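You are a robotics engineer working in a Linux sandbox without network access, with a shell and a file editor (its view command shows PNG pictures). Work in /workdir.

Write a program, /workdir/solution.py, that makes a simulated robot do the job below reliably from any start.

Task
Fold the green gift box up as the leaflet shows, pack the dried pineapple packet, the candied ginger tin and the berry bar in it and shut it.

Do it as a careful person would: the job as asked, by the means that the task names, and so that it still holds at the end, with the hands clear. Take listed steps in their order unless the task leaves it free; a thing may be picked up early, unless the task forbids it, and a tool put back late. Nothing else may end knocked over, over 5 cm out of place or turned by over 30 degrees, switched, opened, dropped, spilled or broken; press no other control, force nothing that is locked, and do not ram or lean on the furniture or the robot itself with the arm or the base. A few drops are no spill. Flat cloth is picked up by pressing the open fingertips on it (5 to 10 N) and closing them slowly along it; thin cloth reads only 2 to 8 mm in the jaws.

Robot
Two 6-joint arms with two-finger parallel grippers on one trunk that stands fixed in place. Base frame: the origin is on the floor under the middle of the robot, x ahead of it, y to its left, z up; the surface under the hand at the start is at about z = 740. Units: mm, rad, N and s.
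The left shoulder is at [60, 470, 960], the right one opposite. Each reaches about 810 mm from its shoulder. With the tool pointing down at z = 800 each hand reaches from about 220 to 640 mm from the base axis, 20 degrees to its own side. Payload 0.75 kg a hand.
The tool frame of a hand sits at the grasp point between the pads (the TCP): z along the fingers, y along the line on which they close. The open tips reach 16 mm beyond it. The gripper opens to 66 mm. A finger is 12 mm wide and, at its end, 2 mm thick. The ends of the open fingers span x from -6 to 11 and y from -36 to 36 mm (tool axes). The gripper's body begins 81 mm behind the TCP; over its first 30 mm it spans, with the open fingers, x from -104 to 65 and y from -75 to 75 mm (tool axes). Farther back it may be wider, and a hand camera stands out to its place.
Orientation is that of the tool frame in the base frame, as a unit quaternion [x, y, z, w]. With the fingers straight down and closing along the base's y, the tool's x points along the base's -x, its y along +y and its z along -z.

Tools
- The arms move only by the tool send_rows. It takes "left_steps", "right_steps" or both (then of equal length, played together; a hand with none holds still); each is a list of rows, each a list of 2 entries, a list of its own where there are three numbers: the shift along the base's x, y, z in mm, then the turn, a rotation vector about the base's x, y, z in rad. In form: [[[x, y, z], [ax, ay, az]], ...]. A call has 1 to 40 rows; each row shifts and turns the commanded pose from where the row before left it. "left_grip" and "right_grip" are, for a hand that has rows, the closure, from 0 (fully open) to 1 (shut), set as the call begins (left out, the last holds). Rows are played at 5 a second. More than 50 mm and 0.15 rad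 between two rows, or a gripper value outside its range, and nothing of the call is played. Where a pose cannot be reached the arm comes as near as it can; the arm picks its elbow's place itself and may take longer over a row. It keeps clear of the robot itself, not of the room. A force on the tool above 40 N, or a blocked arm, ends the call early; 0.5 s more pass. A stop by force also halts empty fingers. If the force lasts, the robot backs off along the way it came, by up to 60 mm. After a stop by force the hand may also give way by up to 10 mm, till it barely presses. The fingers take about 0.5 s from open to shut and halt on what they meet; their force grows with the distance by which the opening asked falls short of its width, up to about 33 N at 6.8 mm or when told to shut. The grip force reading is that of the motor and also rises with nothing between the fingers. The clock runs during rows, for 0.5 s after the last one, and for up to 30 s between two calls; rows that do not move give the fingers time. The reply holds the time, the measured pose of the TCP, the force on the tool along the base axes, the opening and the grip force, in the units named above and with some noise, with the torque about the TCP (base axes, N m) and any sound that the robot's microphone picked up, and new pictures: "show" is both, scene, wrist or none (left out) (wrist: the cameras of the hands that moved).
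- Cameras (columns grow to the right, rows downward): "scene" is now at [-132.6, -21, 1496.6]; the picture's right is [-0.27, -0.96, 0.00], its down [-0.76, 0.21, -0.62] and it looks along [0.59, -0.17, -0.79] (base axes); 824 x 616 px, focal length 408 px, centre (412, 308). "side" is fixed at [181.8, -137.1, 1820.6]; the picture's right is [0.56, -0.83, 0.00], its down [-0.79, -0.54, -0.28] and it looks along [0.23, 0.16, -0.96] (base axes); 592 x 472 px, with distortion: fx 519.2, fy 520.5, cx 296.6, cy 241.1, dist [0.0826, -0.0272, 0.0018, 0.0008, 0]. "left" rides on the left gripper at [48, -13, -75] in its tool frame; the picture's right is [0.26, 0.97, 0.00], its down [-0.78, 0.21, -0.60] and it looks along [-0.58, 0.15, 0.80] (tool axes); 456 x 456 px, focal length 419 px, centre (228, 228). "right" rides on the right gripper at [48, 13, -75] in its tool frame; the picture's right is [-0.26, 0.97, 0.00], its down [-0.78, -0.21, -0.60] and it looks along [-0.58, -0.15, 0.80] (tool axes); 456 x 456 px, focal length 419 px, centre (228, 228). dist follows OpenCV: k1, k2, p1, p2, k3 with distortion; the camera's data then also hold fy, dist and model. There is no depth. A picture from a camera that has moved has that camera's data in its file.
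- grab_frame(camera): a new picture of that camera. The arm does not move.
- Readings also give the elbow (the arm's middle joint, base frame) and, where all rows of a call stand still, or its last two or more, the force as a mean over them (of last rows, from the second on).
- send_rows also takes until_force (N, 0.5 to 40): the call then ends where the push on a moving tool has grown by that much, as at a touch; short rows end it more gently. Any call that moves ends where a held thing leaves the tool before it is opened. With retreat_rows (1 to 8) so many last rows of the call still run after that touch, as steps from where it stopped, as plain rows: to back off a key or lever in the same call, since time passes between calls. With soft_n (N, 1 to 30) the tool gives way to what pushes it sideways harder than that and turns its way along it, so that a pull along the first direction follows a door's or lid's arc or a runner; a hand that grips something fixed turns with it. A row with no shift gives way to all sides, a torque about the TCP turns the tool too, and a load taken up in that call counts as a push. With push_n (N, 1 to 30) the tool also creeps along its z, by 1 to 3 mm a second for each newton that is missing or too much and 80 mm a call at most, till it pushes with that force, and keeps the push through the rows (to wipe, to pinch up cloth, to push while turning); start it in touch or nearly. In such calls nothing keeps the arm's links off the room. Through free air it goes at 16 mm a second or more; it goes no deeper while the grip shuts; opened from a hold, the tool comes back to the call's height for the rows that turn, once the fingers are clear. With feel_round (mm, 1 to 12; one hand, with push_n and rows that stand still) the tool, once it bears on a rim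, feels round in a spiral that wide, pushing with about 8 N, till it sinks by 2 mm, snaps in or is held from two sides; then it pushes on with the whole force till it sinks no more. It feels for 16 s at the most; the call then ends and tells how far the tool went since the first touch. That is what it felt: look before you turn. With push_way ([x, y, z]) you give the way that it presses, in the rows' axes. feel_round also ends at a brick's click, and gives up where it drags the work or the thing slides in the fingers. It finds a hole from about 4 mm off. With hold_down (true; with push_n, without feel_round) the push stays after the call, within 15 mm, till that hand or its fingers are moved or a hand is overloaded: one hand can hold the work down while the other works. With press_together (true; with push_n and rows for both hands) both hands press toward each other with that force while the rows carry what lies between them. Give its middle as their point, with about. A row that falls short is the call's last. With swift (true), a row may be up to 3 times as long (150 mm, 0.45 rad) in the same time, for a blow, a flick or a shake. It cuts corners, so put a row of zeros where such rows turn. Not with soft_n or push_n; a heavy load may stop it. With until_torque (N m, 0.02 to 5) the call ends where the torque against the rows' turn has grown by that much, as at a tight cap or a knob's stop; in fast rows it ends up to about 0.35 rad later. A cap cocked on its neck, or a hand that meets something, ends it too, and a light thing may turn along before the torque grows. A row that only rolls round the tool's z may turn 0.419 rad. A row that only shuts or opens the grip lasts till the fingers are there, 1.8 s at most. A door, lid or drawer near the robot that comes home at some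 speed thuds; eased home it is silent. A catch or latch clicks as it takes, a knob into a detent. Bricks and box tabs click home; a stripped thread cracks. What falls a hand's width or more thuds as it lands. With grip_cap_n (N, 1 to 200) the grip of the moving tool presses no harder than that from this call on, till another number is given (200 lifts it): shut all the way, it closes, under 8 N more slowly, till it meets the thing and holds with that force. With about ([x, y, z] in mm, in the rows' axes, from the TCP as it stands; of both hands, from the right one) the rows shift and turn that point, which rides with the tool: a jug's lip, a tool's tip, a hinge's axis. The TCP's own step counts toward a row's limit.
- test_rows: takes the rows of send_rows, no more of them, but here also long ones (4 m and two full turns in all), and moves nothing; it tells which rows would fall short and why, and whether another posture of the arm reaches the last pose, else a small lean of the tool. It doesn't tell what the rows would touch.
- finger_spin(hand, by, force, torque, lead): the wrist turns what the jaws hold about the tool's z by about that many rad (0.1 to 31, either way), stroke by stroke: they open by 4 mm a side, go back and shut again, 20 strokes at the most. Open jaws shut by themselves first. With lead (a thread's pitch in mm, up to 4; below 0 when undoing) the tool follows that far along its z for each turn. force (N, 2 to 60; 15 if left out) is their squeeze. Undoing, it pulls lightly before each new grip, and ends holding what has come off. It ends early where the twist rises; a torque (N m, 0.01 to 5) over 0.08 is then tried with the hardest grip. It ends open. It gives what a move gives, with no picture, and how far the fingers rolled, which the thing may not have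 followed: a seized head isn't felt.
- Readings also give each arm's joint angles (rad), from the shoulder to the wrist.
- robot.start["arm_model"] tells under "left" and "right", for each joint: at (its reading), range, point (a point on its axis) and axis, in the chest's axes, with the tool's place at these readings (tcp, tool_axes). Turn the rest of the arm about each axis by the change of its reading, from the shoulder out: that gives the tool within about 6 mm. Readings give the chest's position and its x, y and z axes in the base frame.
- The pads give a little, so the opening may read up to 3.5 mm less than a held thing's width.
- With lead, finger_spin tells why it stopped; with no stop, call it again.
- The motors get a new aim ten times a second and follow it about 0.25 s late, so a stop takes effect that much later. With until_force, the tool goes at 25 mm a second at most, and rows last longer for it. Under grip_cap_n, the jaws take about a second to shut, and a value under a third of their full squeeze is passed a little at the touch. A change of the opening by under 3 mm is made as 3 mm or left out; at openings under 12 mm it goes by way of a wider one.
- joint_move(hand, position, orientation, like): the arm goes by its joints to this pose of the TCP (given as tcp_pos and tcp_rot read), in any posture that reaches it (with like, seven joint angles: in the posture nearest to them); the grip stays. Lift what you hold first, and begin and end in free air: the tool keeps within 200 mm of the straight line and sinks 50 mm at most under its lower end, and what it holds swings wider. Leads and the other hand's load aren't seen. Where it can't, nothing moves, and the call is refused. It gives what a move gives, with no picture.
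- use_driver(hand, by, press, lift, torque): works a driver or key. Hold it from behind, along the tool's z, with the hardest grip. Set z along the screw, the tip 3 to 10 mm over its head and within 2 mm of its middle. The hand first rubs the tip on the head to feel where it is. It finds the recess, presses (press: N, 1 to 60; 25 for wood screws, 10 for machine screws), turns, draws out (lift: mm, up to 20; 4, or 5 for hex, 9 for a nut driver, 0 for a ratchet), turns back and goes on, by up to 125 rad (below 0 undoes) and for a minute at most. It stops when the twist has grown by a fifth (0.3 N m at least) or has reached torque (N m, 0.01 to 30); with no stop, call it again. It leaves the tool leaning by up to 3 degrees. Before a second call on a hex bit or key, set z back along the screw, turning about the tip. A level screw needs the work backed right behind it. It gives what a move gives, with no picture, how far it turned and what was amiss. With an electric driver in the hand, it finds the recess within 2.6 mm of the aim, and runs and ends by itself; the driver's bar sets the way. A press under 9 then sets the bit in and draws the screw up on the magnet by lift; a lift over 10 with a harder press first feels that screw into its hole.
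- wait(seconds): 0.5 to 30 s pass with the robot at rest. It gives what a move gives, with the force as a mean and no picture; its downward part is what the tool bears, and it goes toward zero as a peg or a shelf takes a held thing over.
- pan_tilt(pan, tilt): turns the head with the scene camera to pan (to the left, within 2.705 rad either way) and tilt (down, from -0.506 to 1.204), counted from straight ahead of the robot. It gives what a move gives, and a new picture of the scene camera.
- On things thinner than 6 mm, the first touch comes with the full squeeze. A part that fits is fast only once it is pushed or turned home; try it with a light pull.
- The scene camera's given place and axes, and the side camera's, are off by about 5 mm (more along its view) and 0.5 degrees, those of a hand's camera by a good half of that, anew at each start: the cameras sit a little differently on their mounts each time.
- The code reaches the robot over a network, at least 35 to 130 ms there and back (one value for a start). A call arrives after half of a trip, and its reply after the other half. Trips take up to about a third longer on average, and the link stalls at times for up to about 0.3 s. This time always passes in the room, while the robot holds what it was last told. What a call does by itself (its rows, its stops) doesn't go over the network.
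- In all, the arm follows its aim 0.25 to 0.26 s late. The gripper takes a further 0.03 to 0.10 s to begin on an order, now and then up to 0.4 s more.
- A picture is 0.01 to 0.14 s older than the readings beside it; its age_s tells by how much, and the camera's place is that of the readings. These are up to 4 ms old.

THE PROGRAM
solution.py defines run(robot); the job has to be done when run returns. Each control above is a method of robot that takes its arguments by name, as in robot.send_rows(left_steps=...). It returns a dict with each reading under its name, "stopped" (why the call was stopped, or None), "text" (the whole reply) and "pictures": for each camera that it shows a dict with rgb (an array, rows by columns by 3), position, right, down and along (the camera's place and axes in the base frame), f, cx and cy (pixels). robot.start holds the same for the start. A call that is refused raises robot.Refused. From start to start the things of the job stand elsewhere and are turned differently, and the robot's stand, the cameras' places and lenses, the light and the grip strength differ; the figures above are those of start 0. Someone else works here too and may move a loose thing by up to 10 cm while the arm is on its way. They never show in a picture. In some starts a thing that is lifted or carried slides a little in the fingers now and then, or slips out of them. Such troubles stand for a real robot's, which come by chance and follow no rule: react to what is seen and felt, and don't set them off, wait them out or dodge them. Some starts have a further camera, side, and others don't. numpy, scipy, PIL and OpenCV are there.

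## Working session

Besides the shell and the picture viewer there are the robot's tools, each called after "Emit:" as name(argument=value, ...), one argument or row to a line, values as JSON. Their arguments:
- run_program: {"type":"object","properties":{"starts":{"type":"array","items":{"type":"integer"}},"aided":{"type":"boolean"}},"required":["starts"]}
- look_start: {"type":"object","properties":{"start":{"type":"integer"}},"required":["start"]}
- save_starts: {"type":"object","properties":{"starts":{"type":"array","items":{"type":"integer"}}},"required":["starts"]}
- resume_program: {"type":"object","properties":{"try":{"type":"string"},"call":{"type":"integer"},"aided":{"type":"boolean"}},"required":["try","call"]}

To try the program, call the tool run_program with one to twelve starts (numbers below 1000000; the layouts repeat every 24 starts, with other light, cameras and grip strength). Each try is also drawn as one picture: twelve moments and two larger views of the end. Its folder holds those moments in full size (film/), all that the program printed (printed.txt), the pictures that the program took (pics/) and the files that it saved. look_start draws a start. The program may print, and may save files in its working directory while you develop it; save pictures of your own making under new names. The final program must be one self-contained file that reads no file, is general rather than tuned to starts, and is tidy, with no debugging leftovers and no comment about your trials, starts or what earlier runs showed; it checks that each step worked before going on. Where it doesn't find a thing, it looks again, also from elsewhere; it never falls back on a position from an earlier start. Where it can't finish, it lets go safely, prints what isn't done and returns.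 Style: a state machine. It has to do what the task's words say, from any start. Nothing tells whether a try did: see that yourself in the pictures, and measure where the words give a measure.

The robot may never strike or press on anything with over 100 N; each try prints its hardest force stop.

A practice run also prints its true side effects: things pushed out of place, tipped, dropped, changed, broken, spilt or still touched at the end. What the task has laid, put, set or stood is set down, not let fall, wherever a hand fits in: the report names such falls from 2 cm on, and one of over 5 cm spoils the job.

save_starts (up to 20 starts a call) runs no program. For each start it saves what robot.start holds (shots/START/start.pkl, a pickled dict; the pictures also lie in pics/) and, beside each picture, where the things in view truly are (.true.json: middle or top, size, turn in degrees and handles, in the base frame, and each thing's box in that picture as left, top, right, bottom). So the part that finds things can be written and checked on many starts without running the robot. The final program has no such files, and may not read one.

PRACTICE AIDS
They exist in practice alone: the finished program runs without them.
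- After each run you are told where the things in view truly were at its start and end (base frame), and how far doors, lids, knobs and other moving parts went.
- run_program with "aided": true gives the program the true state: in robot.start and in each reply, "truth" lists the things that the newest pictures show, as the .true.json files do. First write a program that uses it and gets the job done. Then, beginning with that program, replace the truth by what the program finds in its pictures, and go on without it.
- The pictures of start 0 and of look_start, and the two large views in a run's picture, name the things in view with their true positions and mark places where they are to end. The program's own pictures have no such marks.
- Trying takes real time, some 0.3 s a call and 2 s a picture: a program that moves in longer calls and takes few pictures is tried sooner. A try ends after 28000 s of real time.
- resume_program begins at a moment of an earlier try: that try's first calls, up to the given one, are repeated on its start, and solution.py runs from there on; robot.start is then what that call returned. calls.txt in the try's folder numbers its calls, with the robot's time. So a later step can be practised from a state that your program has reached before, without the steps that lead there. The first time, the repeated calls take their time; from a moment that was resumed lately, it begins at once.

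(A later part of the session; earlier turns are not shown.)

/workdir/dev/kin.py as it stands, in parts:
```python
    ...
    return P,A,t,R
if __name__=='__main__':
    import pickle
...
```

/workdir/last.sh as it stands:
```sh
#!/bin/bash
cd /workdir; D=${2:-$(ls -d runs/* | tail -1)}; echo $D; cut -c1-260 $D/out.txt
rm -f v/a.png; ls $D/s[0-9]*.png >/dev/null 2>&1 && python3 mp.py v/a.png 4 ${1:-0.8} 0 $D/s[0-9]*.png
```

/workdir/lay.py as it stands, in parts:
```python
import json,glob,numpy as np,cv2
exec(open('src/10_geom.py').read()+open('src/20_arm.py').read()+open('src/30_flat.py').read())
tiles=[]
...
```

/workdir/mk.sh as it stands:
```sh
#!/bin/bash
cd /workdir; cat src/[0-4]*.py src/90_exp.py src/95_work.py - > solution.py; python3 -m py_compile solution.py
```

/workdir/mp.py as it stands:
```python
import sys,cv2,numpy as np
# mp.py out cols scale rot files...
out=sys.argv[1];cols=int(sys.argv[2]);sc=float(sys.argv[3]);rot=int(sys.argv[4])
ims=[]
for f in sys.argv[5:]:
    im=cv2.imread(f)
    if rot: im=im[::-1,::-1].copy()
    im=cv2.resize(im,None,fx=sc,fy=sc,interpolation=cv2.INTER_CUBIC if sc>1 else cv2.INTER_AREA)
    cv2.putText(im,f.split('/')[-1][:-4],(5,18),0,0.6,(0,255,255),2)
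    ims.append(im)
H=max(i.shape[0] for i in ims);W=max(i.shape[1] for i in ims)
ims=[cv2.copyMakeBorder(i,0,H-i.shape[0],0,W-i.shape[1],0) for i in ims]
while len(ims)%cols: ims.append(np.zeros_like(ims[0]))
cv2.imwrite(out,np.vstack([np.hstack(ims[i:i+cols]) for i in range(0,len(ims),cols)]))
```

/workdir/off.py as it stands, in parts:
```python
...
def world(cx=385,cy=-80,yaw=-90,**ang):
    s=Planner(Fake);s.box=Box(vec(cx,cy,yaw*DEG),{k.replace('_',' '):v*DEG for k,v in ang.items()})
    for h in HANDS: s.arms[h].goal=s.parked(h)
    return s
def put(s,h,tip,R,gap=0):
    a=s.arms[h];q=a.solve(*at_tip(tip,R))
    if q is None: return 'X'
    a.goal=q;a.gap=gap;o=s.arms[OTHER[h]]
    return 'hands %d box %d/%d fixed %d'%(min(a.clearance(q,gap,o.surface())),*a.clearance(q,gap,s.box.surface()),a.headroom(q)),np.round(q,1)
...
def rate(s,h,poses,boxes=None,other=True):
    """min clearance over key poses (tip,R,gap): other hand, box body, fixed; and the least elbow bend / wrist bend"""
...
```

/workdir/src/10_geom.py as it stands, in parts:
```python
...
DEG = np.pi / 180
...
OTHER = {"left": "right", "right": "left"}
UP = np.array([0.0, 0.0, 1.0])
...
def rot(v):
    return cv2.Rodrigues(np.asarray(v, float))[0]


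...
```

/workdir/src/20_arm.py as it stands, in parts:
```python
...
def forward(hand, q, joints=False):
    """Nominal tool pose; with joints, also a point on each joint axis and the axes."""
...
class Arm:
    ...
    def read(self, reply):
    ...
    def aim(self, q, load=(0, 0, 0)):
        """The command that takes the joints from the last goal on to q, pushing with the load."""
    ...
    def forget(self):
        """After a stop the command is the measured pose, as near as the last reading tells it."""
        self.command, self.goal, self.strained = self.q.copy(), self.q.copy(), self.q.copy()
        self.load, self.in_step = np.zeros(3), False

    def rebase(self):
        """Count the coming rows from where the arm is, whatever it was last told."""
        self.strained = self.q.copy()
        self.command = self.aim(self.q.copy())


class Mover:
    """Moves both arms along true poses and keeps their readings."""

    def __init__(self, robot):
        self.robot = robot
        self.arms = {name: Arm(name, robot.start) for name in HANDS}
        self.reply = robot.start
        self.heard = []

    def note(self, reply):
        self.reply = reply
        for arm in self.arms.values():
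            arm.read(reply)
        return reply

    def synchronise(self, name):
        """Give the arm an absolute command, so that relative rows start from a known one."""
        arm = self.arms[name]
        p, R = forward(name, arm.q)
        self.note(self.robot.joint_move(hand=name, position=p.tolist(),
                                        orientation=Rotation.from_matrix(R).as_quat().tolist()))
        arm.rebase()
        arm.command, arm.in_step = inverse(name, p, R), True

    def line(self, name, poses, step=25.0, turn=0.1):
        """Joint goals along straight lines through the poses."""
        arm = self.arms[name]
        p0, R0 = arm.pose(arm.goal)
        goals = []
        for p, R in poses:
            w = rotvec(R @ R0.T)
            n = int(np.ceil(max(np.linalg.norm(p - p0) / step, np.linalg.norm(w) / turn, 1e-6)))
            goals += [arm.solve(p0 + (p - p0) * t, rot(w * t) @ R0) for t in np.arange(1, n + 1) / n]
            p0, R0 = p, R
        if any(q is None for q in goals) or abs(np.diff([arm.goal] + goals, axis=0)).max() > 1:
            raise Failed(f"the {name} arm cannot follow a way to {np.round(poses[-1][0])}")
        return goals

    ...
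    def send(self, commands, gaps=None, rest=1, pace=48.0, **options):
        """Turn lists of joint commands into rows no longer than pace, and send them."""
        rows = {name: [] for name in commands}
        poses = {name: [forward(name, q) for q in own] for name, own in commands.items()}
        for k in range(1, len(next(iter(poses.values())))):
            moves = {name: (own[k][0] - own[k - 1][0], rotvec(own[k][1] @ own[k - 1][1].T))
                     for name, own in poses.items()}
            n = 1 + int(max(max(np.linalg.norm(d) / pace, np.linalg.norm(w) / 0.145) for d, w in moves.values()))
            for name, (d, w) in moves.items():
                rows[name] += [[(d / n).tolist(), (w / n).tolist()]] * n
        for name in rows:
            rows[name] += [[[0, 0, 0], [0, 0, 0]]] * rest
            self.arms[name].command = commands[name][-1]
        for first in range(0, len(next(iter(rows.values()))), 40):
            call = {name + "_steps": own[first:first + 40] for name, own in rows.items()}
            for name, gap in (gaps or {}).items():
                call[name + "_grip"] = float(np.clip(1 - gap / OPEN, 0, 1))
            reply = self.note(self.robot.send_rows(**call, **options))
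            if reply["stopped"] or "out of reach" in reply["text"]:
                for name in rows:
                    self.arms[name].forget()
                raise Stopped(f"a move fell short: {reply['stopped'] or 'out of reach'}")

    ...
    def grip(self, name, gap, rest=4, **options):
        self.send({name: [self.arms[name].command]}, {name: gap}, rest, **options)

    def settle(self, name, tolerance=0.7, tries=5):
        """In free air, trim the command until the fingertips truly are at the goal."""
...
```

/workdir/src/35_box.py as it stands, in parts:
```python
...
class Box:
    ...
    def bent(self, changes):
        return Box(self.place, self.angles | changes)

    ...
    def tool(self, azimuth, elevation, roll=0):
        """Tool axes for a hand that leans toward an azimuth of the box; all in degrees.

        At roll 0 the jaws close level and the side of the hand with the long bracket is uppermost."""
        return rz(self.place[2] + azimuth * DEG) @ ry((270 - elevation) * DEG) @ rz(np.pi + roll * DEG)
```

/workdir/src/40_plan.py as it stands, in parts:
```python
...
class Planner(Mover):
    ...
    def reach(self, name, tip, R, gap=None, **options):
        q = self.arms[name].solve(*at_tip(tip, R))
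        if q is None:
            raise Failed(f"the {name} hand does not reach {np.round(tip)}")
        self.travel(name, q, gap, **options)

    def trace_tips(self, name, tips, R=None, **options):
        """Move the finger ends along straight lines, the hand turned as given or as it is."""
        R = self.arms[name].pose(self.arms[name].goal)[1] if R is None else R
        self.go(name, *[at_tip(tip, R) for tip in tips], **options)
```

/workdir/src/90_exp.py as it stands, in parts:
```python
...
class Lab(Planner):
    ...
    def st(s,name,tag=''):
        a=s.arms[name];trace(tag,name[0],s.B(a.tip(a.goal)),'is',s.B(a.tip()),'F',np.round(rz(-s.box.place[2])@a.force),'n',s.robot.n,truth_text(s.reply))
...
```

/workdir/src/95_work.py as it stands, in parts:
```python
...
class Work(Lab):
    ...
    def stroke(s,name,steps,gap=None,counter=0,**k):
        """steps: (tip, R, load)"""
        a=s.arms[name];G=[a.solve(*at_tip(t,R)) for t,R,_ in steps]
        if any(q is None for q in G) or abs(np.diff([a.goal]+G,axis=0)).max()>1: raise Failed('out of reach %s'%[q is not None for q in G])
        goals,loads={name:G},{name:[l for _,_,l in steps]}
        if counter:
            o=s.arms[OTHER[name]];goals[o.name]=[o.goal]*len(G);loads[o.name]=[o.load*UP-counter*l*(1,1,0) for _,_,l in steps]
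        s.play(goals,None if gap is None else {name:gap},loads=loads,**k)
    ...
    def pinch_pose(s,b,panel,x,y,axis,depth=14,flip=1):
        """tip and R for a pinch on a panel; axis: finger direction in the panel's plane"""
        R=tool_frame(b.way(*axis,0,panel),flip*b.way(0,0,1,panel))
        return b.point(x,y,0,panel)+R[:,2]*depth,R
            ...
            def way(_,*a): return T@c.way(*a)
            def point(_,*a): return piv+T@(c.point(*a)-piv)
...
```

```bash
cd /workdir; ./last.sh | sed -E 's/ [lr][BF]E=(8[6-9]|9[0-4])//g; s/ rW=6.//; s/ \[[^]]*\] is//' | tail -n +9
```

```text
  back wall l [-83.6  30.5  33.9] F [6. 5. 1.] n 229 B=81 F=88 Lid=-84 ~370,-26,741/-90/0
  up r [99.2 -0.9 70.9] F [ 1. -3.  0.] n 231 B=81 rI=6 rO=87 rT=6 ~372,-22,741/-90/0
  over r [77. -2. 46.] F [ 1. -2.  2.] n 232 B=81 rI=11 rO=87 rT=80 ~371,-22,741/-91/0
  down r [74.8 -2.6 22.6] F [ 2. -2.  2.] n 233 B=81 F=88 rI=71 rO=89 rT=77 ~370,-23,741/-90/0
KEEP rightover call 233
  gap 25.6 r [75.6 -2.2 21.8] F [ 1. -1.  2.] n 234 B=81 F=88 rI=75 rO=88 rT=77 ~370,-25,741/-89/0
  gap 16.6 r [78.7 -2.  20.5] F [ 1. -1.  1.] n 235 B=81 F=88 rI=87 rO=89 rT=77 ~371,-25,741/-89/0
  gap 12.0 r [81.4 -2.2 20.4] F [-4.  3. -2.] n 236 B=82 F=88 rI=94 rO=89 rT=77 ~371,-26,741/-89/0
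   TEXT 237 stopped in row 3 (right hand): the held thing left the tool; the commanded pose is now the measured one
   TEXT 238 stopped in row 1 (right hand): the held thing left the tool; the commanded pose is now the measured one
  gap 6.4 r [81.7  1.5 27.5] F [-1.  0. -3.] n 239 B=88 F=88 rI=108 rO=90 rT=73 ~373,-24,747/-89/6
  back wall l [-85.9  27.2  29.9] F [1. 3. 5.] n 240 B=92 F=87 lO=2 rI=108 rO=90 rT=72 ~374,-25,745/-88/2
grip 6.6 11.7 r [82.1  3.5 28.4] F [-1.  1.  0.] n 241 B=92 F=87 lO=2 rI=108 rO=90 rT=72 ~375,-26,745/-88/2
slide 6.2 r [85.1 -3.6 15.3] F [ 1. -1. 16.] n 242 B=91 F=87 rI=94 rO=90 rT=87 ~369,-28,741/-89/0
open r [84.9 -3.7 15.4] F [ 1.  0. -0.] n 243 B=91 F=87 rI=95 rO=90 rT=84 ~369,-28,741/-89/0
CHEAT [374.77 -17.79] -89 F=87 B=91 Lid=-84 rO=90 rT=84 rI=95
   TEXT 255 heard: click
press r [84.4 -1.3 50.9] F [-2.  4. 16.] n 255 B=91 F=88 Lid=-84 rI=87 rT=92 ~369,-28,743/-89/2
CHEAT [374.77 -17.79] -89 F=88 B=91 Lid=-84 rO=90 rT=92 rI=87
KEEP right call 258
  pinch front flip 1 gap 1.2 B=91 F=88 Lid=-84 rI=87 rT=92 ~369,-28,741/-89/0
  rolled l [-82.7 -53.3  55. ] F [3. 2. 1.] n 268 B=91 F=88 Lid=-84 lO=50 rI=87 rT=92 ~367,5,806/-89/49
  down l [-41.6 -50.   31.8] F [-6. -3.  6.] n 270 B=91 F=92 Lid=-84 lO=25 rI=87 rT=92 ~370,-27,741/-88/0
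CHEAT [375.77 -16.79] -88 F=92 B=91 Lid=-84 lO=25 rO=90 rT=92 rI=87
  holds 5.6 r [83.1  0.5 30.8] F [ 0.  1. 10.] n 281 B=91 F=92 Lid=-84 lO=24 rI=88 rT=93 ~370,-27,741/-88/0
  up l [-102.4   -2.1   71.7] F [-3. -3.  2.] n 283 B=91 F=92 Lid=-84 lI=6 lO=87 lT=6 rI=88 rT=93 ~371,-27,741/-89/0
  over l [-79.7  -2.6  45.1] F [-3. -2.  3.] n 284 B=91 F=91 Lid=-84 lI=11 lO=86 lT=84 rI=88 rT=93 ~371,-27,741/-89/0
  down l [-75.6  -2.9  23.1] F [-3. -0.  2.] n 285 B=91 F=91 Lid=-84 lI=41 lO=89 lT=101 rI=88 rT=93 ~371,-27,741/-89/0
KEEP leftover call 285
  gap 25.6 l [-77.8  -2.2  19.1] F [-1. -1.  2.] n 289 B=91 F=91 Lid=-84 lI=51 lO=90 lT=101 rI=88 rT=92 ~371,-25,741/-89/0
  gap 18.4 l [-81.   -3.2  18.8] F [-3. -1.  3.] n 290 B=91 F=91 Lid=-84 lI=61 lO=90 lT=101 rI=88 rT=92 ~371,-25,741/-88/0
   TEXT 291 stopped in row 3 (left hand): the held thing left the tool; the commanded pose is now the measured one
  gap 11.6 l [-81.4  -1.3  22.3] F [ 1. -1. -1.] n 292 B=91 F=91 Lid=-84 lI=96 lO=89 lT=77 rI=88 rT=92 ~375,-27,743/-87/1
  gap 8.8 l [-81.4   0.1  29.5] F [ 4.  1. -1.] n 293 B=91 F=91 Lid=-84 lI=97 lO=90 lT=82 rI=88 rT=92 ~377,-29,741/-87/0
  gap 8.8 l [-82.2   0.2  30.8] F [ 4.  1. -2.] n 294 B=91 F=91 Lid=-84 lI=97 lO=90 lT=82 rI=88 rT=92 ~377,-29,741/-87/0
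grip 6.0 13.5 l [-82.3   0.4  31.3] F [3. 2. 0.] n 295 B=90 F=91 Lid=-84 lI=97 lO=90 lT=84 rI=88 rT=92 ~376,-28,742/-87/0
   TEXT 296 heard: click
slide 6.0 l [-82.7   0.2  27.5] F [-2. -0. 21.] n 296 B=90 F=91 Lid=-84 lI=84 lO=90 lT=96 rI=88 rT=92 ~376,-28,742/-87/1
open l [-91.3  -8.9   5.8] F [1. 1. 1.] n 297 B=90 F=91 Lid=-84 lI=84 lO=90 lT=95 rI=88 rT=92 ~376,-27,741/-87/0
CHEAT [379.77 -12.79] -87 F=91 B=90 Lid=-84 lO=90 lT=95 lI=84 rO=90 rT=92 rI=88
press l [-84.7  -3.2  51.2] F [ 2.  3. 20.] n 307 B=90 F=91 Lid=-84 lO=90 lT=95 rI=88 rO=90 rT=92 ~374,-23,742/-87/1
CHEAT [379.77 -12.79] -87 F=91 B=90 Lid=-84 lO=90 lT=95 lI=84 rO=90 rT=92 rI=88
KEEP tray call 314
```

```bash
cd /workdir; python3 - <<'E'
s=open('src/20_arm.py').read()
old=s[s.index('    def synchronise'):s.index('    def line')]
s=s.replace(old,'''    def synchronise(self, name):
        """Give the arm an absolute command that keeps it where it is, so that rows start from a known one."""
        arm = self.arms[name]
        arm.forget()
        command = arm.aim(arm.q.copy())
        p, R = forward(name, command)
        try:
            self.note(self.robot.joint_move(hand=name, position=p.tolist(),
                                            orientation=Rotation.from_matrix(R).as_quat().tolist()))
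            arm.command, arm.in_step = command, True
        except self.robot.Refused:
            pass

''')
old=s[s.index('    def rebase'):s.index('class Mover')]
s=s.replace(old,'\n')
s=s.replace("                    self.arms[name].forget()\n                raise","                    self.synchronise(name)\n                raise")
open('src/20_arm.py','w').write(s)
s=open('src/95_work.py').read()
s+='''    def wall_pose(s,h,lean=20):
        b=s.box;g=-s.arms[h].side;return b.point(g*82.6,-5,30),rot(b.way(1,0)*lean*DEG)@b.tool(90-90*g,90,90*g)
    def hold_wall(s,h,lean=20):
        tip,R=s.wall_pose(h,lean);s.reach(h,tip-R[:,2]*38,R,24);s.trace_tips(h,[tip]);s.settle(h);s.grip(h,0);s.stroke(h,[(tip,R,-UP*4)]);s.st(h,'  holds %.1f'%s.arms[h].gap)
    def wing_pose(s,h,lid,wing,pitch,f,d=30,y=163):
        """pitch: angle of the fingers in the wing's plane; 0 = toward the wing's crease, 90 = toward the lid's crease"""
        g=-s.arms[h].side;c=s.box.bent({'lid':lid*DEG,h+' wing':wing*DEG})
        return s.pinch_pose(c,h+' wing',g*(76.5+d),y,(-g*np.cos(pitch*DEG),-np.sin(pitch*DEG)),0,f)
'''
open('src/95_work.py','w').write(s)
E
cat > t2.py <<'E'
exec(open('off.py').read())
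def W(cx,cy,**k):
    s=world(cx,cy,**(dict(front=90,back=90,lid=-84,right_wing=64,left_front_ear=90,left_back_ear=90,right_front_ear=90,right_back_ear=90,left_outer=90,left_top=90,left_inner=90,right_outer=90,right_top=90,right_inner=90)|k));s.__class__=Work;return s
def seq(s,h,f,keys,**k):
    return rate(s,h,[(*s.wing_pose(h,l,w,p,f,**k),0) for l,w,p in keys],[s.box.bent({'lid':l*DEG,h+' wing':w*DEG}) for l,w,p in keys])
if __name__=='__main__':
  for cx,cy in ((380,-10),(350,0)):
    s=W(cx,cy);print(cx,cy,put(s,'left',*s.wall_pose('left')))
    for f in (1,-1):
        print(' crank',f,seq(s,'right',f,[(-84,64,0)]),seq(s,'right',f,[(-84,90,0),(-45,90,25),(0,90,70),(15,90,80)]),'twist',[seq(s,'right',f,[(l,w,p) for w in (90,120,150)]) for l,p in ((0,90),(10,80),(15,90))])
    s=W(cx,cy,lid=0,right_wing=88);print(put(s,'right',*s.wall_pose('right')))
    for f in (1,-1): print(' left',f,[seq(s,'left',f,[(l,w,p) for w in (0,40,90,120,150)],d=28,y=172) for l,p in ((0,90),(10,80),(15,90),(-15,80))])
    s=W(cx,cy,lid=0,right_wing=88,left_wing=88)
    for h,g in (('right',1),('left',-1)):
      put(s,OTHER[h],*s.wall_pose(OTHER[h]))
      for f in (1,-1):
        keys=[(0,0),(-30,40),(-60,75),(-80,100),(-60,70),(-20,55)];B=[s.box.bent({'lid':l*DEG,'tuck':t*DEG}) for l,t in keys]
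        print(' tuck',h,f,[rate(s,h,[(*s.pinch_pose(c,'tuck',g*30,245,(-g*a,-1),16,f),0) for c in B],B) for a in (0,.3,.6)])
E
python3 t2.py
```

```text
380 -10 ('hands 233 box 59/-1 fixed 97', array([-1. ,  0.7,  1.6,  0.4,  0.8, -1.3]))
 crank 1 [ 97.76  81.74 136.67  80.    44.76] [ 33.47  21.78 110.55  52.37  48.39] twist [array([ 42.48,  12.2 , 170.75,  59.46,  71.56]), array([ 19.59,   9.92, 123.41,  66.49,  51.92]), array([ 24.55,  12.2 , 125.12,  77.4 ,  54.84])]
 crank -1 [ 97.76  81.71 135.04  81.53  43.92] [32.24 18.66 70.89 54.5  48.02] twist [array([ 17.21,  12.2 , 128.8 ,  58.64,  70.95]), array([ 0.  ,  7.24, 85.33, 65.55, 51.49]), array([ 0.  , 12.2 , 87.5 , 76.62, 54.36])]
('hands 242 box 0/-1 fixed 97', array([ 1. ,  0.6,  1.7, -0.5,  0.7,  1.3]))
 left 1 [None, None, array([ 0.  , 21.2 , 89.53, 70.89, 56.18]), None]
 left -1 [array([ 46.5 ,  21.2 , 172.48,  51.5 ,  74.23]), array([ 24.71,  17.48, 123.73,  59.44,  46.55]), array([ 28.22,  21.2 , 124.46,  71.77,  57.  ]), None]
 tuck right 1 [None, array([ 27.27,  59.45, 145.39,  49.8 ,  34.13]), array([ 40.69,  49.25, 133.1 ,  64.24,  14.82])]
 tuck right -1 [None, array([ 49.27,  60.97, 146.8 ,  51.8 ,  33.34]), array([ 53.84,  50.46, 116.35,  65.49,  14.11])]
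 tuck left 1 [None, array([ 49.27,  60.97, 146.8 ,  43.93,  35.73]), array([ 53.84,  50.46, 116.35,  60.2 ,  16.03])]
 tuck left -1 [None, array([ 27.27,  59.45, 145.39,  41.36,  36.55]), array([ 40.69,  49.25, 133.1 ,  58.77,  16.78])]
350 0 ('hands 236 box 59/-1 fixed 78', array([-1.1,  0.6,  1.7,  0.5,  0.7, -1.4]))
 crank 1 [ 97.76  81.74 136.67  85.93  41.14] [33.47 21.78 84.04 59.35 49.37] twist [array([ 42.48,  12.2 , 140.75,  64.37,  69.69]), array([19.59,  9.92, 96.22, 69.33, 52.28]), array([24.55, 12.2 , 99.39, 80.08, 54.69])]
 crank -1 [ 97.76  81.71 135.04  87.3   40.36] [32.24 18.66 52.76 61.11 49.06] twist [array([ 17.21,  12.2 , 108.35,  63.5 ,  69.17]), array([ 0.  ,  7.24, 61.76, 68.33, 51.9 ]), array([ 0.  , 12.2 , 67.53, 79.23, 54.28])]
('hands 236 box 0/-1 fixed 78', array([ 1.1,  0.6,  1.7, -0.5,  0.7,  1.4]))
 left 1 [None, array([ 0.  , 16.19, 69.03, 68.36, 43.32]), array([ 0.  , 21.2 , 76.74, 79.35, 53.75]), array([  8.68,  16.19, 131.13,  23.55,  72.34])]
 left -1 [array([ 46.5 ,  21.2 , 142.48,  63.89,  69.86]), array([24.71, 17.48, 99.  , 69.34, 44.11]), array([ 28.22,  21.2 , 100.57,  80.19,  54.49]), array([ 34.88,  17.48, 172.25,  26.18,  73.18])]
 tuck right 1 [array([ 24.87,  72.76, 123.24,  28.66,  59.23]), array([ 27.27,  59.45, 122.36,  57.34,  35.09]), array([ 40.69,  49.25, 122.95,  70.77,  14.63])]
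 tuck right -1 [array([ 29.71,  74.85, 123.24,  33.17,  58.47]), array([ 49.27,  60.97, 122.55,  59.14,  34.31]), array([ 53.84,  50.46, 116.35,  71.97,  13.83])]
 tuck left 1 [array([ 29.71,  74.85, 123.24,  33.17,  58.47]), array([ 49.27,  60.97, 122.55,  59.14,  34.31]), array([ 53.84,  50.46, 116.35,  71.97,  13.83])]
 tuck left -1 [array([ 24.97,  72.76, 123.24,  28.66,  59.23]), array([ 27.27,  59.45, 122.36,  57.34,  35.09]), array([ 40.69,  49.25, 122.95,  70.77,  14.63])]
```

```bash
cd /workdir && ls && wc -l src/*.py && cat mk.sh last.sh && cat src/00_dev.py src/10_geom.py
```

```text
__pycache__
an1.py
an10.py
an11.py
an2.py
an3.py
an4.py
an5.py
an6.py
an7.py
an8.py
an9.py
dev
last.sh
lay.py
mk.sh
mont.py
mp.py
off.py
pics
runs
shots
solution.py
src
start0
t1.py
t2.py
v
    7 src/00_dev.py
   67 src/10_geom.py
  320 src/20_arm.py
  240 src/30_flat.py
   86 src/35_box.py
   69 src/40_plan.py
   96 src/90_exp.py
  171 src/95_work.py
 1056 total
#!/bin/bash
cd /workdir; cat src/[0-4]*.py src/90_exp.py src/95_work.py - > solution.py; python3 -m py_compile solution.py
#!/bin/bash
cd /workdir; D=${2:-$(ls -d runs/* | tail -1)}; echo $D; cut -c1-260 $D/out.txt
rm -f v/a.png; ls $D/s[0-9]*.png >/dev/null 2>&1 && python3 mp.py v/a.png 4 ${1:-0.8} 0 $D/s[0-9]*.png
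import pickle, sys, time, json
import numpy as np
np.set_printoptions(precision=2,suppress=True,linewidth=200)
_OUT=[None]
def trace(*a):
    if _OUT[0] is None: print(*a)
    else: print(*[round(float(x),2) if isinstance(x,(float,np.floating)) else x for x in a],file=_OUT[0],flush=True)
import numpy as np
import cv2
from scipy.ndimage import map_coordinates
from scipy.optimize import least_squares
from scipy.spatial import ConvexHull, cKDTree
from scipy.spatial.transform import Rotation

DEG = np.pi / 180
TABLE = 740.0
HANDS = ("left", "right")
OTHER = {"left": "right", "right": "left"}
UP = np.array([0.0, 0.0, 1.0])
DOWN = np.diag([-1.0, 1.0, -1.0])


class Failed(Exception):
    """A step of the job that cannot be completed."""


class Stopped(Failed):
    """A move that ended early."""


# ---------------------------------------------------------------- geometry

def vec(*values):
    return np.array(values, float)


def unit(v):
    v = np.asarray(v, float)
    return v / np.linalg.norm(v)


def rot(v):
    return cv2.Rodrigues(np.asarray(v, float))[0]


def rotvec(R):
    return Rotation.from_matrix(R).as_rotvec()


def rx(a):
    c, s = np.cos(a), np.sin(a)
    return np.array([[1, 0, 0], [0, c, -s], [0, s, c]])


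def ry(a):
    c, s = np.cos(a), np.sin(a)
    return np.array([[c, 0, s], [0, 1, 0], [-s, 0, c]])


def rz(a):
    c, s = np.cos(a), np.sin(a)
    return np.array([[c, -s, 0], [s, c, 0], [0, 0, 1]])


def wrap(a):
    return (a + np.pi) % (2 * np.pi) - np.pi


def tool_frame(along, closing):
    """Tool axes with the fingers along one direction and the jaws closing near another."""
    z = unit(along)
    y = unit(np.asarray(closing, float) - z * np.dot(closing, z))
    return np.column_stack([np.cross(y, z), y, z])
```

```bash
cd /workdir && cat src/20_arm.py
```

```text
# ---------------------------------------------------------------- the arms

SHOULDER = {"left": vec(60, 470, 960), "right": vec(60, -470, 960)}
JOINT_LOW = vec(-3.05, -1.81, 0.035, -3.05, -1.83, -3.05)
JOINT_HIGH = vec(3.05, 1.221, 3.10, 3.05, 2.199, 3.05)
UPPER_ARM, FOREARM, HAND_LENGTH = vec(59.55, 0, 300), 300.0, 199.7
JOINT_STIFFNESS = vec(65, 300, 200, 17, 100, 10) * 1000  # N mm / rad
TIP = vec(2.8, 0, 16.2)  # middle of the finger ends in the tool frame
OPEN = 66.0


def forward(hand, q, joints=False):
    """Nominal tool pose; with joints, also a point on each joint axis and the axes."""
    R0 = rz(q[0])
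    R1 = R0 @ ry(q[1])
    R2 = R1 @ ry(q[2])
    R3 = R2 @ rz(q[3])
    R = R3 @ ry(q[4]) @ rz(q[5])
    shoulder = SHOULDER[hand]
    elbow = shoulder + R1 @ UPPER_ARM
    wrist = elbow + FOREARM * R2[:, 2]
    p = wrist + HAND_LENGTH * R[:, 2]
    if not joints:
        return p, R
    return (p, R, np.array([shoulder, shoulder, elbow, elbow, wrist, wrist]),
            np.array([[0, 0, 1], R0[:, 1], R0[:, 1], R2[:, 2], R3[:, 1], R[:, 2]]))


def inverse(hand, p, R):
    """Nominal joint angles with the elbow up, or None beyond the arm's reach."""
    w = p - HAND_LENGTH * R[:, 2] - SHOULDER[hand]
    upper, crank = np.linalg.norm(UPPER_ARM), np.arctan2(UPPER_ARM[0], UPPER_ARM[2])
    c = (w @ w - upper ** 2 - FOREARM ** 2) / (2 * upper * FOREARM)
    if abs(c) > 1:
        return None
    bend = np.arccos(c)
    q0 = np.arctan2(w[1], w[0])
    q1 = np.arctan2(np.hypot(w[0], w[1]), w[2]) - np.arctan2(FOREARM * np.sin(bend), upper + FOREARM * c) - crank
    M = (rz(q0) @ ry(q1 + bend + crank)).T @ R
    return vec(q0, q1, bend + crank, np.arctan2(M[1, 2], M[0, 2]),
               np.arccos(np.clip(M[2, 2], -1, 1)), np.arctan2(M[2, 1], -M[2, 0]))


def jacobian(hand, q):
    p, _, points, axes = forward(hand, q, True)
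    return np.cross(axes, p - points).T


def finger_corners(gap, side):
    """Corners of one wedge-shaped finger in the tool frame."""
    corners = [(x, y, 16.3) for x in (-2.2, 7.9) for y in (0.1, 1.75)]
    corners += [(x, y, -40) for x in (-20.7, 19.1) for y in (5.2, 26.8)]
    return (np.array(corners) + (0, gap / 2, 0)) * (1, side, 1)


def block_surface(low, high, step=10.0):
    """Points all over the faces of a block."""
    axes = [np.linspace(a, b, 2 + int((b - a) / step)) for a, b in zip(low, high)]
    grid = np.stack(np.meshgrid(*axes), -1).reshape(-1, 3)
    return grid[((grid == low) | (grid == high)).any(1)]


# The hand as blocks in the tool frame: rail, motor, long bracket, camera. A finger is a wedge.
HAND_BLOCKS = np.array([[(-35, -75, -111), (25, 75, -81)], [(-28, -32, -215), (28, 32, -111)],
                        [(-104, -23, -128), (-35, 23, -81)], [(25, -30, -111), (65, 30, -78)]], float)
HAND_SURFACE = np.vstack([block_surface(*block) for block in HAND_BLOCKS])
FINGER_SURFACE = np.vstack([finger_corners(0, 1)[:4] * (1 - t) + finger_corners(0, 1)[4:] * t
                            for t in np.linspace(0, 1.7, 18)])
FINGER_FACES = np.unique(ConvexHull(FINGER_SURFACE).equations.round(3), axis=0)
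FOREARM_RADIUS = 33.0


def at_tip(tip, R):
    """The tool pose that has the finger ends at this point."""
    return tip - R @ TIP, R


def picture_pose(picture):
    axes = np.column_stack([picture["right"], picture["down"], picture["along"]])
    return np.array(picture["position"], float), Rotation.from_matrix(axes).as_matrix()


class Arm:
    """One arm: its calibration, its latest reading and the slack of its joints."""

    # joint zeros (rad), base shift (mm), base tilt (rad), camera shift (mm), camera turn (rad)
    ERROR_SIZE = np.r_[vec(2, 1, 1, 4, 1.5, 2) * DEG, 9, 9, 1.5, 0.4 * DEG, 0.4 * DEG, 3, 3, 3, [0.8 * DEG] * 3]

    def __init__(self, name, start):
        self.name = name
        self.side = 1 if name == "left" else -1
        self.error = np.zeros(17)
        self.read(start)
        p, R = forward(name, self.q)
        c, C = picture_pose(start["pictures"][name])
        self.camera_at, self.camera_axes = R.T @ (c - p), R.T @ C
        self.command = self.q.copy()   # joint angles of the commanded pose
        self.goal = self.q.copy()      # where that command is meant to bring the joints
        self.load = np.zeros(3)        # the force with which the fingertips are meant to push there
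        self.strained = self.q.copy()  # the goal plus the give of the joints under that force
        self.way = np.ones(6)          # the way each joint last turned
        self.trim = np.zeros(6)
        self.in_step = False           # whether the command is known exactly

    def read(self, reply):
        p = np.array(reply[self.name + "_tcp_pos"], float)
        q = inverse(self.name, p, Rotation.from_quat(reply[self.name + "_tcp_rot"]).as_matrix())
        if q is None:
            flip = np.where([1, 0, 0, 1, 0, 1], -self.side, 1)
            q = np.array(reply[self.name + "_joint angles"])[[0, 1, 3, 4, 5, 6]] * flip
        self.q = q
        self.gap = reply[self.name + "_finger_gap"]
        self.force = np.array(reply[self.name + "_ft_force"], float)

    def pose(self, q=None, error=None):
        """True pose of the tool at the given joint readings."""
        e = self.error if error is None else error
        p, R = forward(self.name, (self.q if q is None else q) + e[:6])
        tilt = rot((e[9], e[10], 0))
        return SHOULDER[self.name] + tilt @ (p - SHOULDER[self.name]) + e[6:9], tilt @ R

    def tip(self, q=None):
        p, R = self.pose(q)
        return p + R @ TIP

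    def camera_in_tool(self, error=None):
        e = self.error if error is None else error
        return self.camera_at + e[11:14], self.camera_axes @ rot(e[14:17])

    def camera(self, picture, error=None):
        """True pose of the hand camera when it took the picture."""
        c, C = picture_pose(picture)
        R = C @ self.camera_axes.T
        q = inverse(self.name, c - R @ self.camera_at, R)
        p, R = self.pose(q, error)
        at, axes = self.camera_in_tool(error)
        return p + R @ at, R @ axes

    def solve(self, p, R, margin=0.045):
        """Joint readings at which the tool truly has this pose, or None."""
        e = self.error
        tilt = rot((e[9], e[10], 0))
        q = inverse(self.name, SHOULDER[self.name] + tilt.T @ (p - e[6:9] - SHOULDER[self.name]), tilt.T @ R)
        if q is None:
            return None
        q = q - e[:6]
        upper = JOINT_HIGH - margin * vec(1, 0.2, 1, 1, 1, 1)
        if np.any(q < JOINT_LOW + margin) or np.any(q > upper) or q[2] < 0.33 or q[4] < 0.2:
            return None
        return q

    def forearm(self, q):
        _, _, points, _ = forward(self.name, q, True)
        return points[2] + self.error[6:9], points[4] + self.error[6:9]

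    def surface(self):
        """Points on the hand and forearm at the goal."""
        p, R = self.pose(self.goal)
        finger = FINGER_SURFACE + (0, self.gap / 2, 0)
        elbow, wrist = self.forearm(self.goal)
        across = tool_frame(wrist - elbow, (0.1, 0.1, 1))
        ring = FOREARM_RADIUS * np.array([across @ rz(a)[:, 0] for a in np.arange(12) * np.pi / 6])
        return np.vstack([np.vstack([HAND_SURFACE, finger, finger * (1, -1, 1)]) @ R.T + p]
                         + [elbow + (wrist - elbow) * t + ring for t in np.linspace(0, 1.1, 18)])

    def clearance(self, q, gap, points):
        """How far the hand with the forearm, and how far the fingers, stay from the points."""
        p, R = self.pose(q)
        local = (points - p) @ R
        body = np.maximum(np.maximum(HAND_BLOCKS[:, None, 0] - local, local - HAND_BLOCKS[:, None, 1]), 0)
        elbow, wrist = self.forearm(q)
        along = np.clip((points - elbow) @ (wrist - elbow) / FOREARM ** 2, 0, 1)
        forearm = np.linalg.norm(points - elbow - np.outer(along, wrist - elbow), axis=1).min() - FOREARM_RADIUS
        local[:, 1] = abs(local[:, 1]) - gap / 2
        return (min(np.sqrt((body ** 2).sum(2).min()), forearm),
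                (local @ FINGER_FACES[:, :3].T + FINGER_FACES[:, 3]).max(1).min())

    def headroom(self, q):
        """How far the hand's body stays from the table and from the robot's own platform."""
        p, R = self.pose(q)
        body = HAND_SURFACE @ R.T + p
        nominal = np.vstack([body, p + R @ TIP]) - self.error[6:9]
        return min(body[:, 2].min() - TABLE, np.maximum(nominal[:, 0] - 165, nominal[:, 2] - 842).min())

    def pushing(self, q, force):
        """Joint goal with which the fingertips, held at q, push with this force."""
        _, R, points, axes = forward(self.name, q, True)
        return q + np.cross(axes, points[4] + R @ (TIP + (0, 0, HAND_LENGTH)) - points) @ force / JOINT_STIFFNESS

    def slack(self, q):
        """Middle and half width of the band of commands that leave the joints at q."""
        _, R, points, axes = forward(self.name, q, True)
        masses = ((0.8, 0.3 * points[1] + 0.7 * points[2]), (0.73, 0.4 * points[2] + 0.6 * points[4]),
                  (0.77, points[4] + 108 * R[:, 2] - 17 * R[:, 0]))
        shoulder, elbow = (abs(sum(m * np.cross(at - points[j], (0, 0, -0.00981)) @ axes[j]
                                   for m, at in masses[j - 1:])) for j in (1, 2))
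        return (vec(0, -0.145 * shoulder, -0.14 * elbow, 0, 0, 0) * DEG,
                vec(0.08, 0.103 * shoulder, 0.11 * elbow, 0.14, 0.16, 0.12) * DEG)

    def aim(self, q, load=(0, 0, 0)):
        """The command that takes the joints from the last goal on to q, pushing with the load."""
        self.load = np.array(load, float)
        strained = self.pushing(q, self.load)
        moving = abs(strained - self.strained) > 0.02 * DEG
        self.way = np.where(moving, np.sign(strained - self.strained), self.way)
        self.goal, self.strained = q, np.where(moving, strained, self.strained)
        middle, half = self.slack(q)
        return strained + middle + self.trim + self.way * half

    def forget(self):
        """After a stop the command is the measured pose, as near as the last reading tells it."""
        self.command, self.goal, self.strained = self.q.copy(), self.q.copy(), self.q.copy()
        self.load, self.in_step = np.zeros(3), False


class Mover:
    """Moves both arms along true poses and keeps their readings."""

    def __init__(self, robot):
        self.robot = robot
        self.arms = {name: Arm(name, robot.start) for name in HANDS}
        self.reply = robot.start
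        self.heard = []

    def note(self, reply):
        self.reply = reply
        for arm in self.arms.values():
            arm.read(reply)
        return reply

    def synchronise(self, name):
        """Give the arm an absolute command that keeps it where it is, so that rows start from a known one."""
        arm = self.arms[name]
        arm.forget()
        command = arm.aim(arm.q.copy())
        p, R = forward(name, command)
        try:
            self.note(self.robot.joint_move(hand=name, position=p.tolist(),
                                            orientation=Rotation.from_matrix(R).as_quat().tolist()))
            arm.command, arm.in_step = command, True
        except self.robot.Refused:
            pass

    def line(self, name, poses, step=25.0, turn=0.1):
        """Joint goals along straight lines through the poses."""
        arm = self.arms[name]
        p0, R0 = arm.pose(arm.goal)
        goals = []
        for p, R in poses:
            w = rotvec(R @ R0.T)
            n = int(np.ceil(max(np.linalg.norm(p - p0) / step, np.linalg.norm(w) / turn, 1e-6)))
            goals += [arm.solve(p0 + (p - p0) * t, rot(w * t) @ R0) for t in np.arange(1, n + 1) / n]
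            p0, R0 = p, R
        if any(q is None for q in goals) or abs(np.diff([arm.goal] + goals, axis=0)).max() > 1:
            raise Failed(f"the {name} arm cannot follow a way to {np.round(poses[-1][0])}")
        return goals

    def swing(self, name, q):
        """Joint goals straight to q in joint space."""
        q0 = self.arms[name].goal
        n = int(np.ceil(max(abs((q - q0) / vec(0.05, 0.05, 0.06, 0.12, 0.1, 0.13))))) + 1
        return [q0 + (q - q0) * t for t in np.arange(1, n + 1) / n]

    def play(self, goals, gaps=None, rest=1, loads=None, **options):
        """Run lists of joint goals, one per hand, side by side; loads lists the push at each goal."""
        count = max(len(g) for g in goals.values())
        commands = {}
        for name, own in goals.items():
            arm = self.arms[name]
            pushes = (loads or {}).get(name, [arm.load] * len(own))
            commands[name] = [arm.command] + [arm.aim(q, push) for q, push in zip(own, pushes)]
            commands[name] += [commands[name][-1]] * (count - len(own))
        self.send(commands, gaps, rest, **options)

    def send(self, commands, gaps=None, rest=1, pace=48.0, **options):
        """Turn lists of joint commands into rows no longer than pace, and send them."""
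        rows = {name: [] for name in commands}
        poses = {name: [forward(name, q) for q in own] for name, own in commands.items()}
        for k in range(1, len(next(iter(poses.values())))):
            moves = {name: (own[k][0] - own[k - 1][0], rotvec(own[k][1] @ own[k - 1][1].T))
                     for name, own in poses.items()}
            n = 1 + int(max(max(np.linalg.norm(d) / pace, np.linalg.norm(w) / 0.145) for d, w in moves.values()))
            for name, (d, w) in moves.items():
                rows[name] += [[(d / n).tolist(), (w / n).tolist()]] * n
        for name in rows:
            rows[name] += [[[0, 0, 0], [0, 0, 0]]] * rest
            self.arms[name].command = commands[name][-1]
        for first in range(0, len(next(iter(rows.values()))), 40):
            call = {name + "_steps": own[first:first + 40] for name, own in rows.items()}
            for name, gap in (gaps or {}).items():
                call[name + "_grip"] = float(np.clip(1 - gap / OPEN, 0, 1))
            reply = self.note(self.robot.send_rows(**call, **options))
            if reply["stopped"] or "out of reach" in reply["text"]:
                for name in rows:
                    self.synchronise(name)
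                raise Stopped(f"a move fell short: {reply['stopped'] or 'out of reach'}")

    def go(self, name, *poses, gap=None, step=25.0, turn=0.1, **options):
        self.play({name: self.line(name, poses, step, turn)}, None if gap is None else {name: gap}, **options)

    def grip(self, name, gap, rest=4, **options):
        self.send({name: [self.arms[name].command]}, {name: gap}, rest, **options)

    def settle(self, name, tolerance=0.7, tries=5):
        """In free air, trim the command until the fingertips truly are at the goal."""
        arm = self.arms[name]
        for _ in range(tries):
            if np.linalg.norm(arm.tip() - arm.tip(arm.goal)) < tolerance:
                break
            miss = arm.goal - arm.q
            miss[abs(miss) * np.maximum(np.linalg.norm(jacobian(name, arm.q), axis=0), 60) < 0.25] = 0
            way = np.where(miss == 0, arm.way, np.sign(miss))
            arm.trim += miss * np.where(way == arm.way, 1, 0.5)
            arm.way = way
            self.send({name: [arm.command, arm.aim(arm.goal)]})

    def picture(self, camera):
        return self.robot.grab_frame(camera=camera)["pictures"][camera]
```

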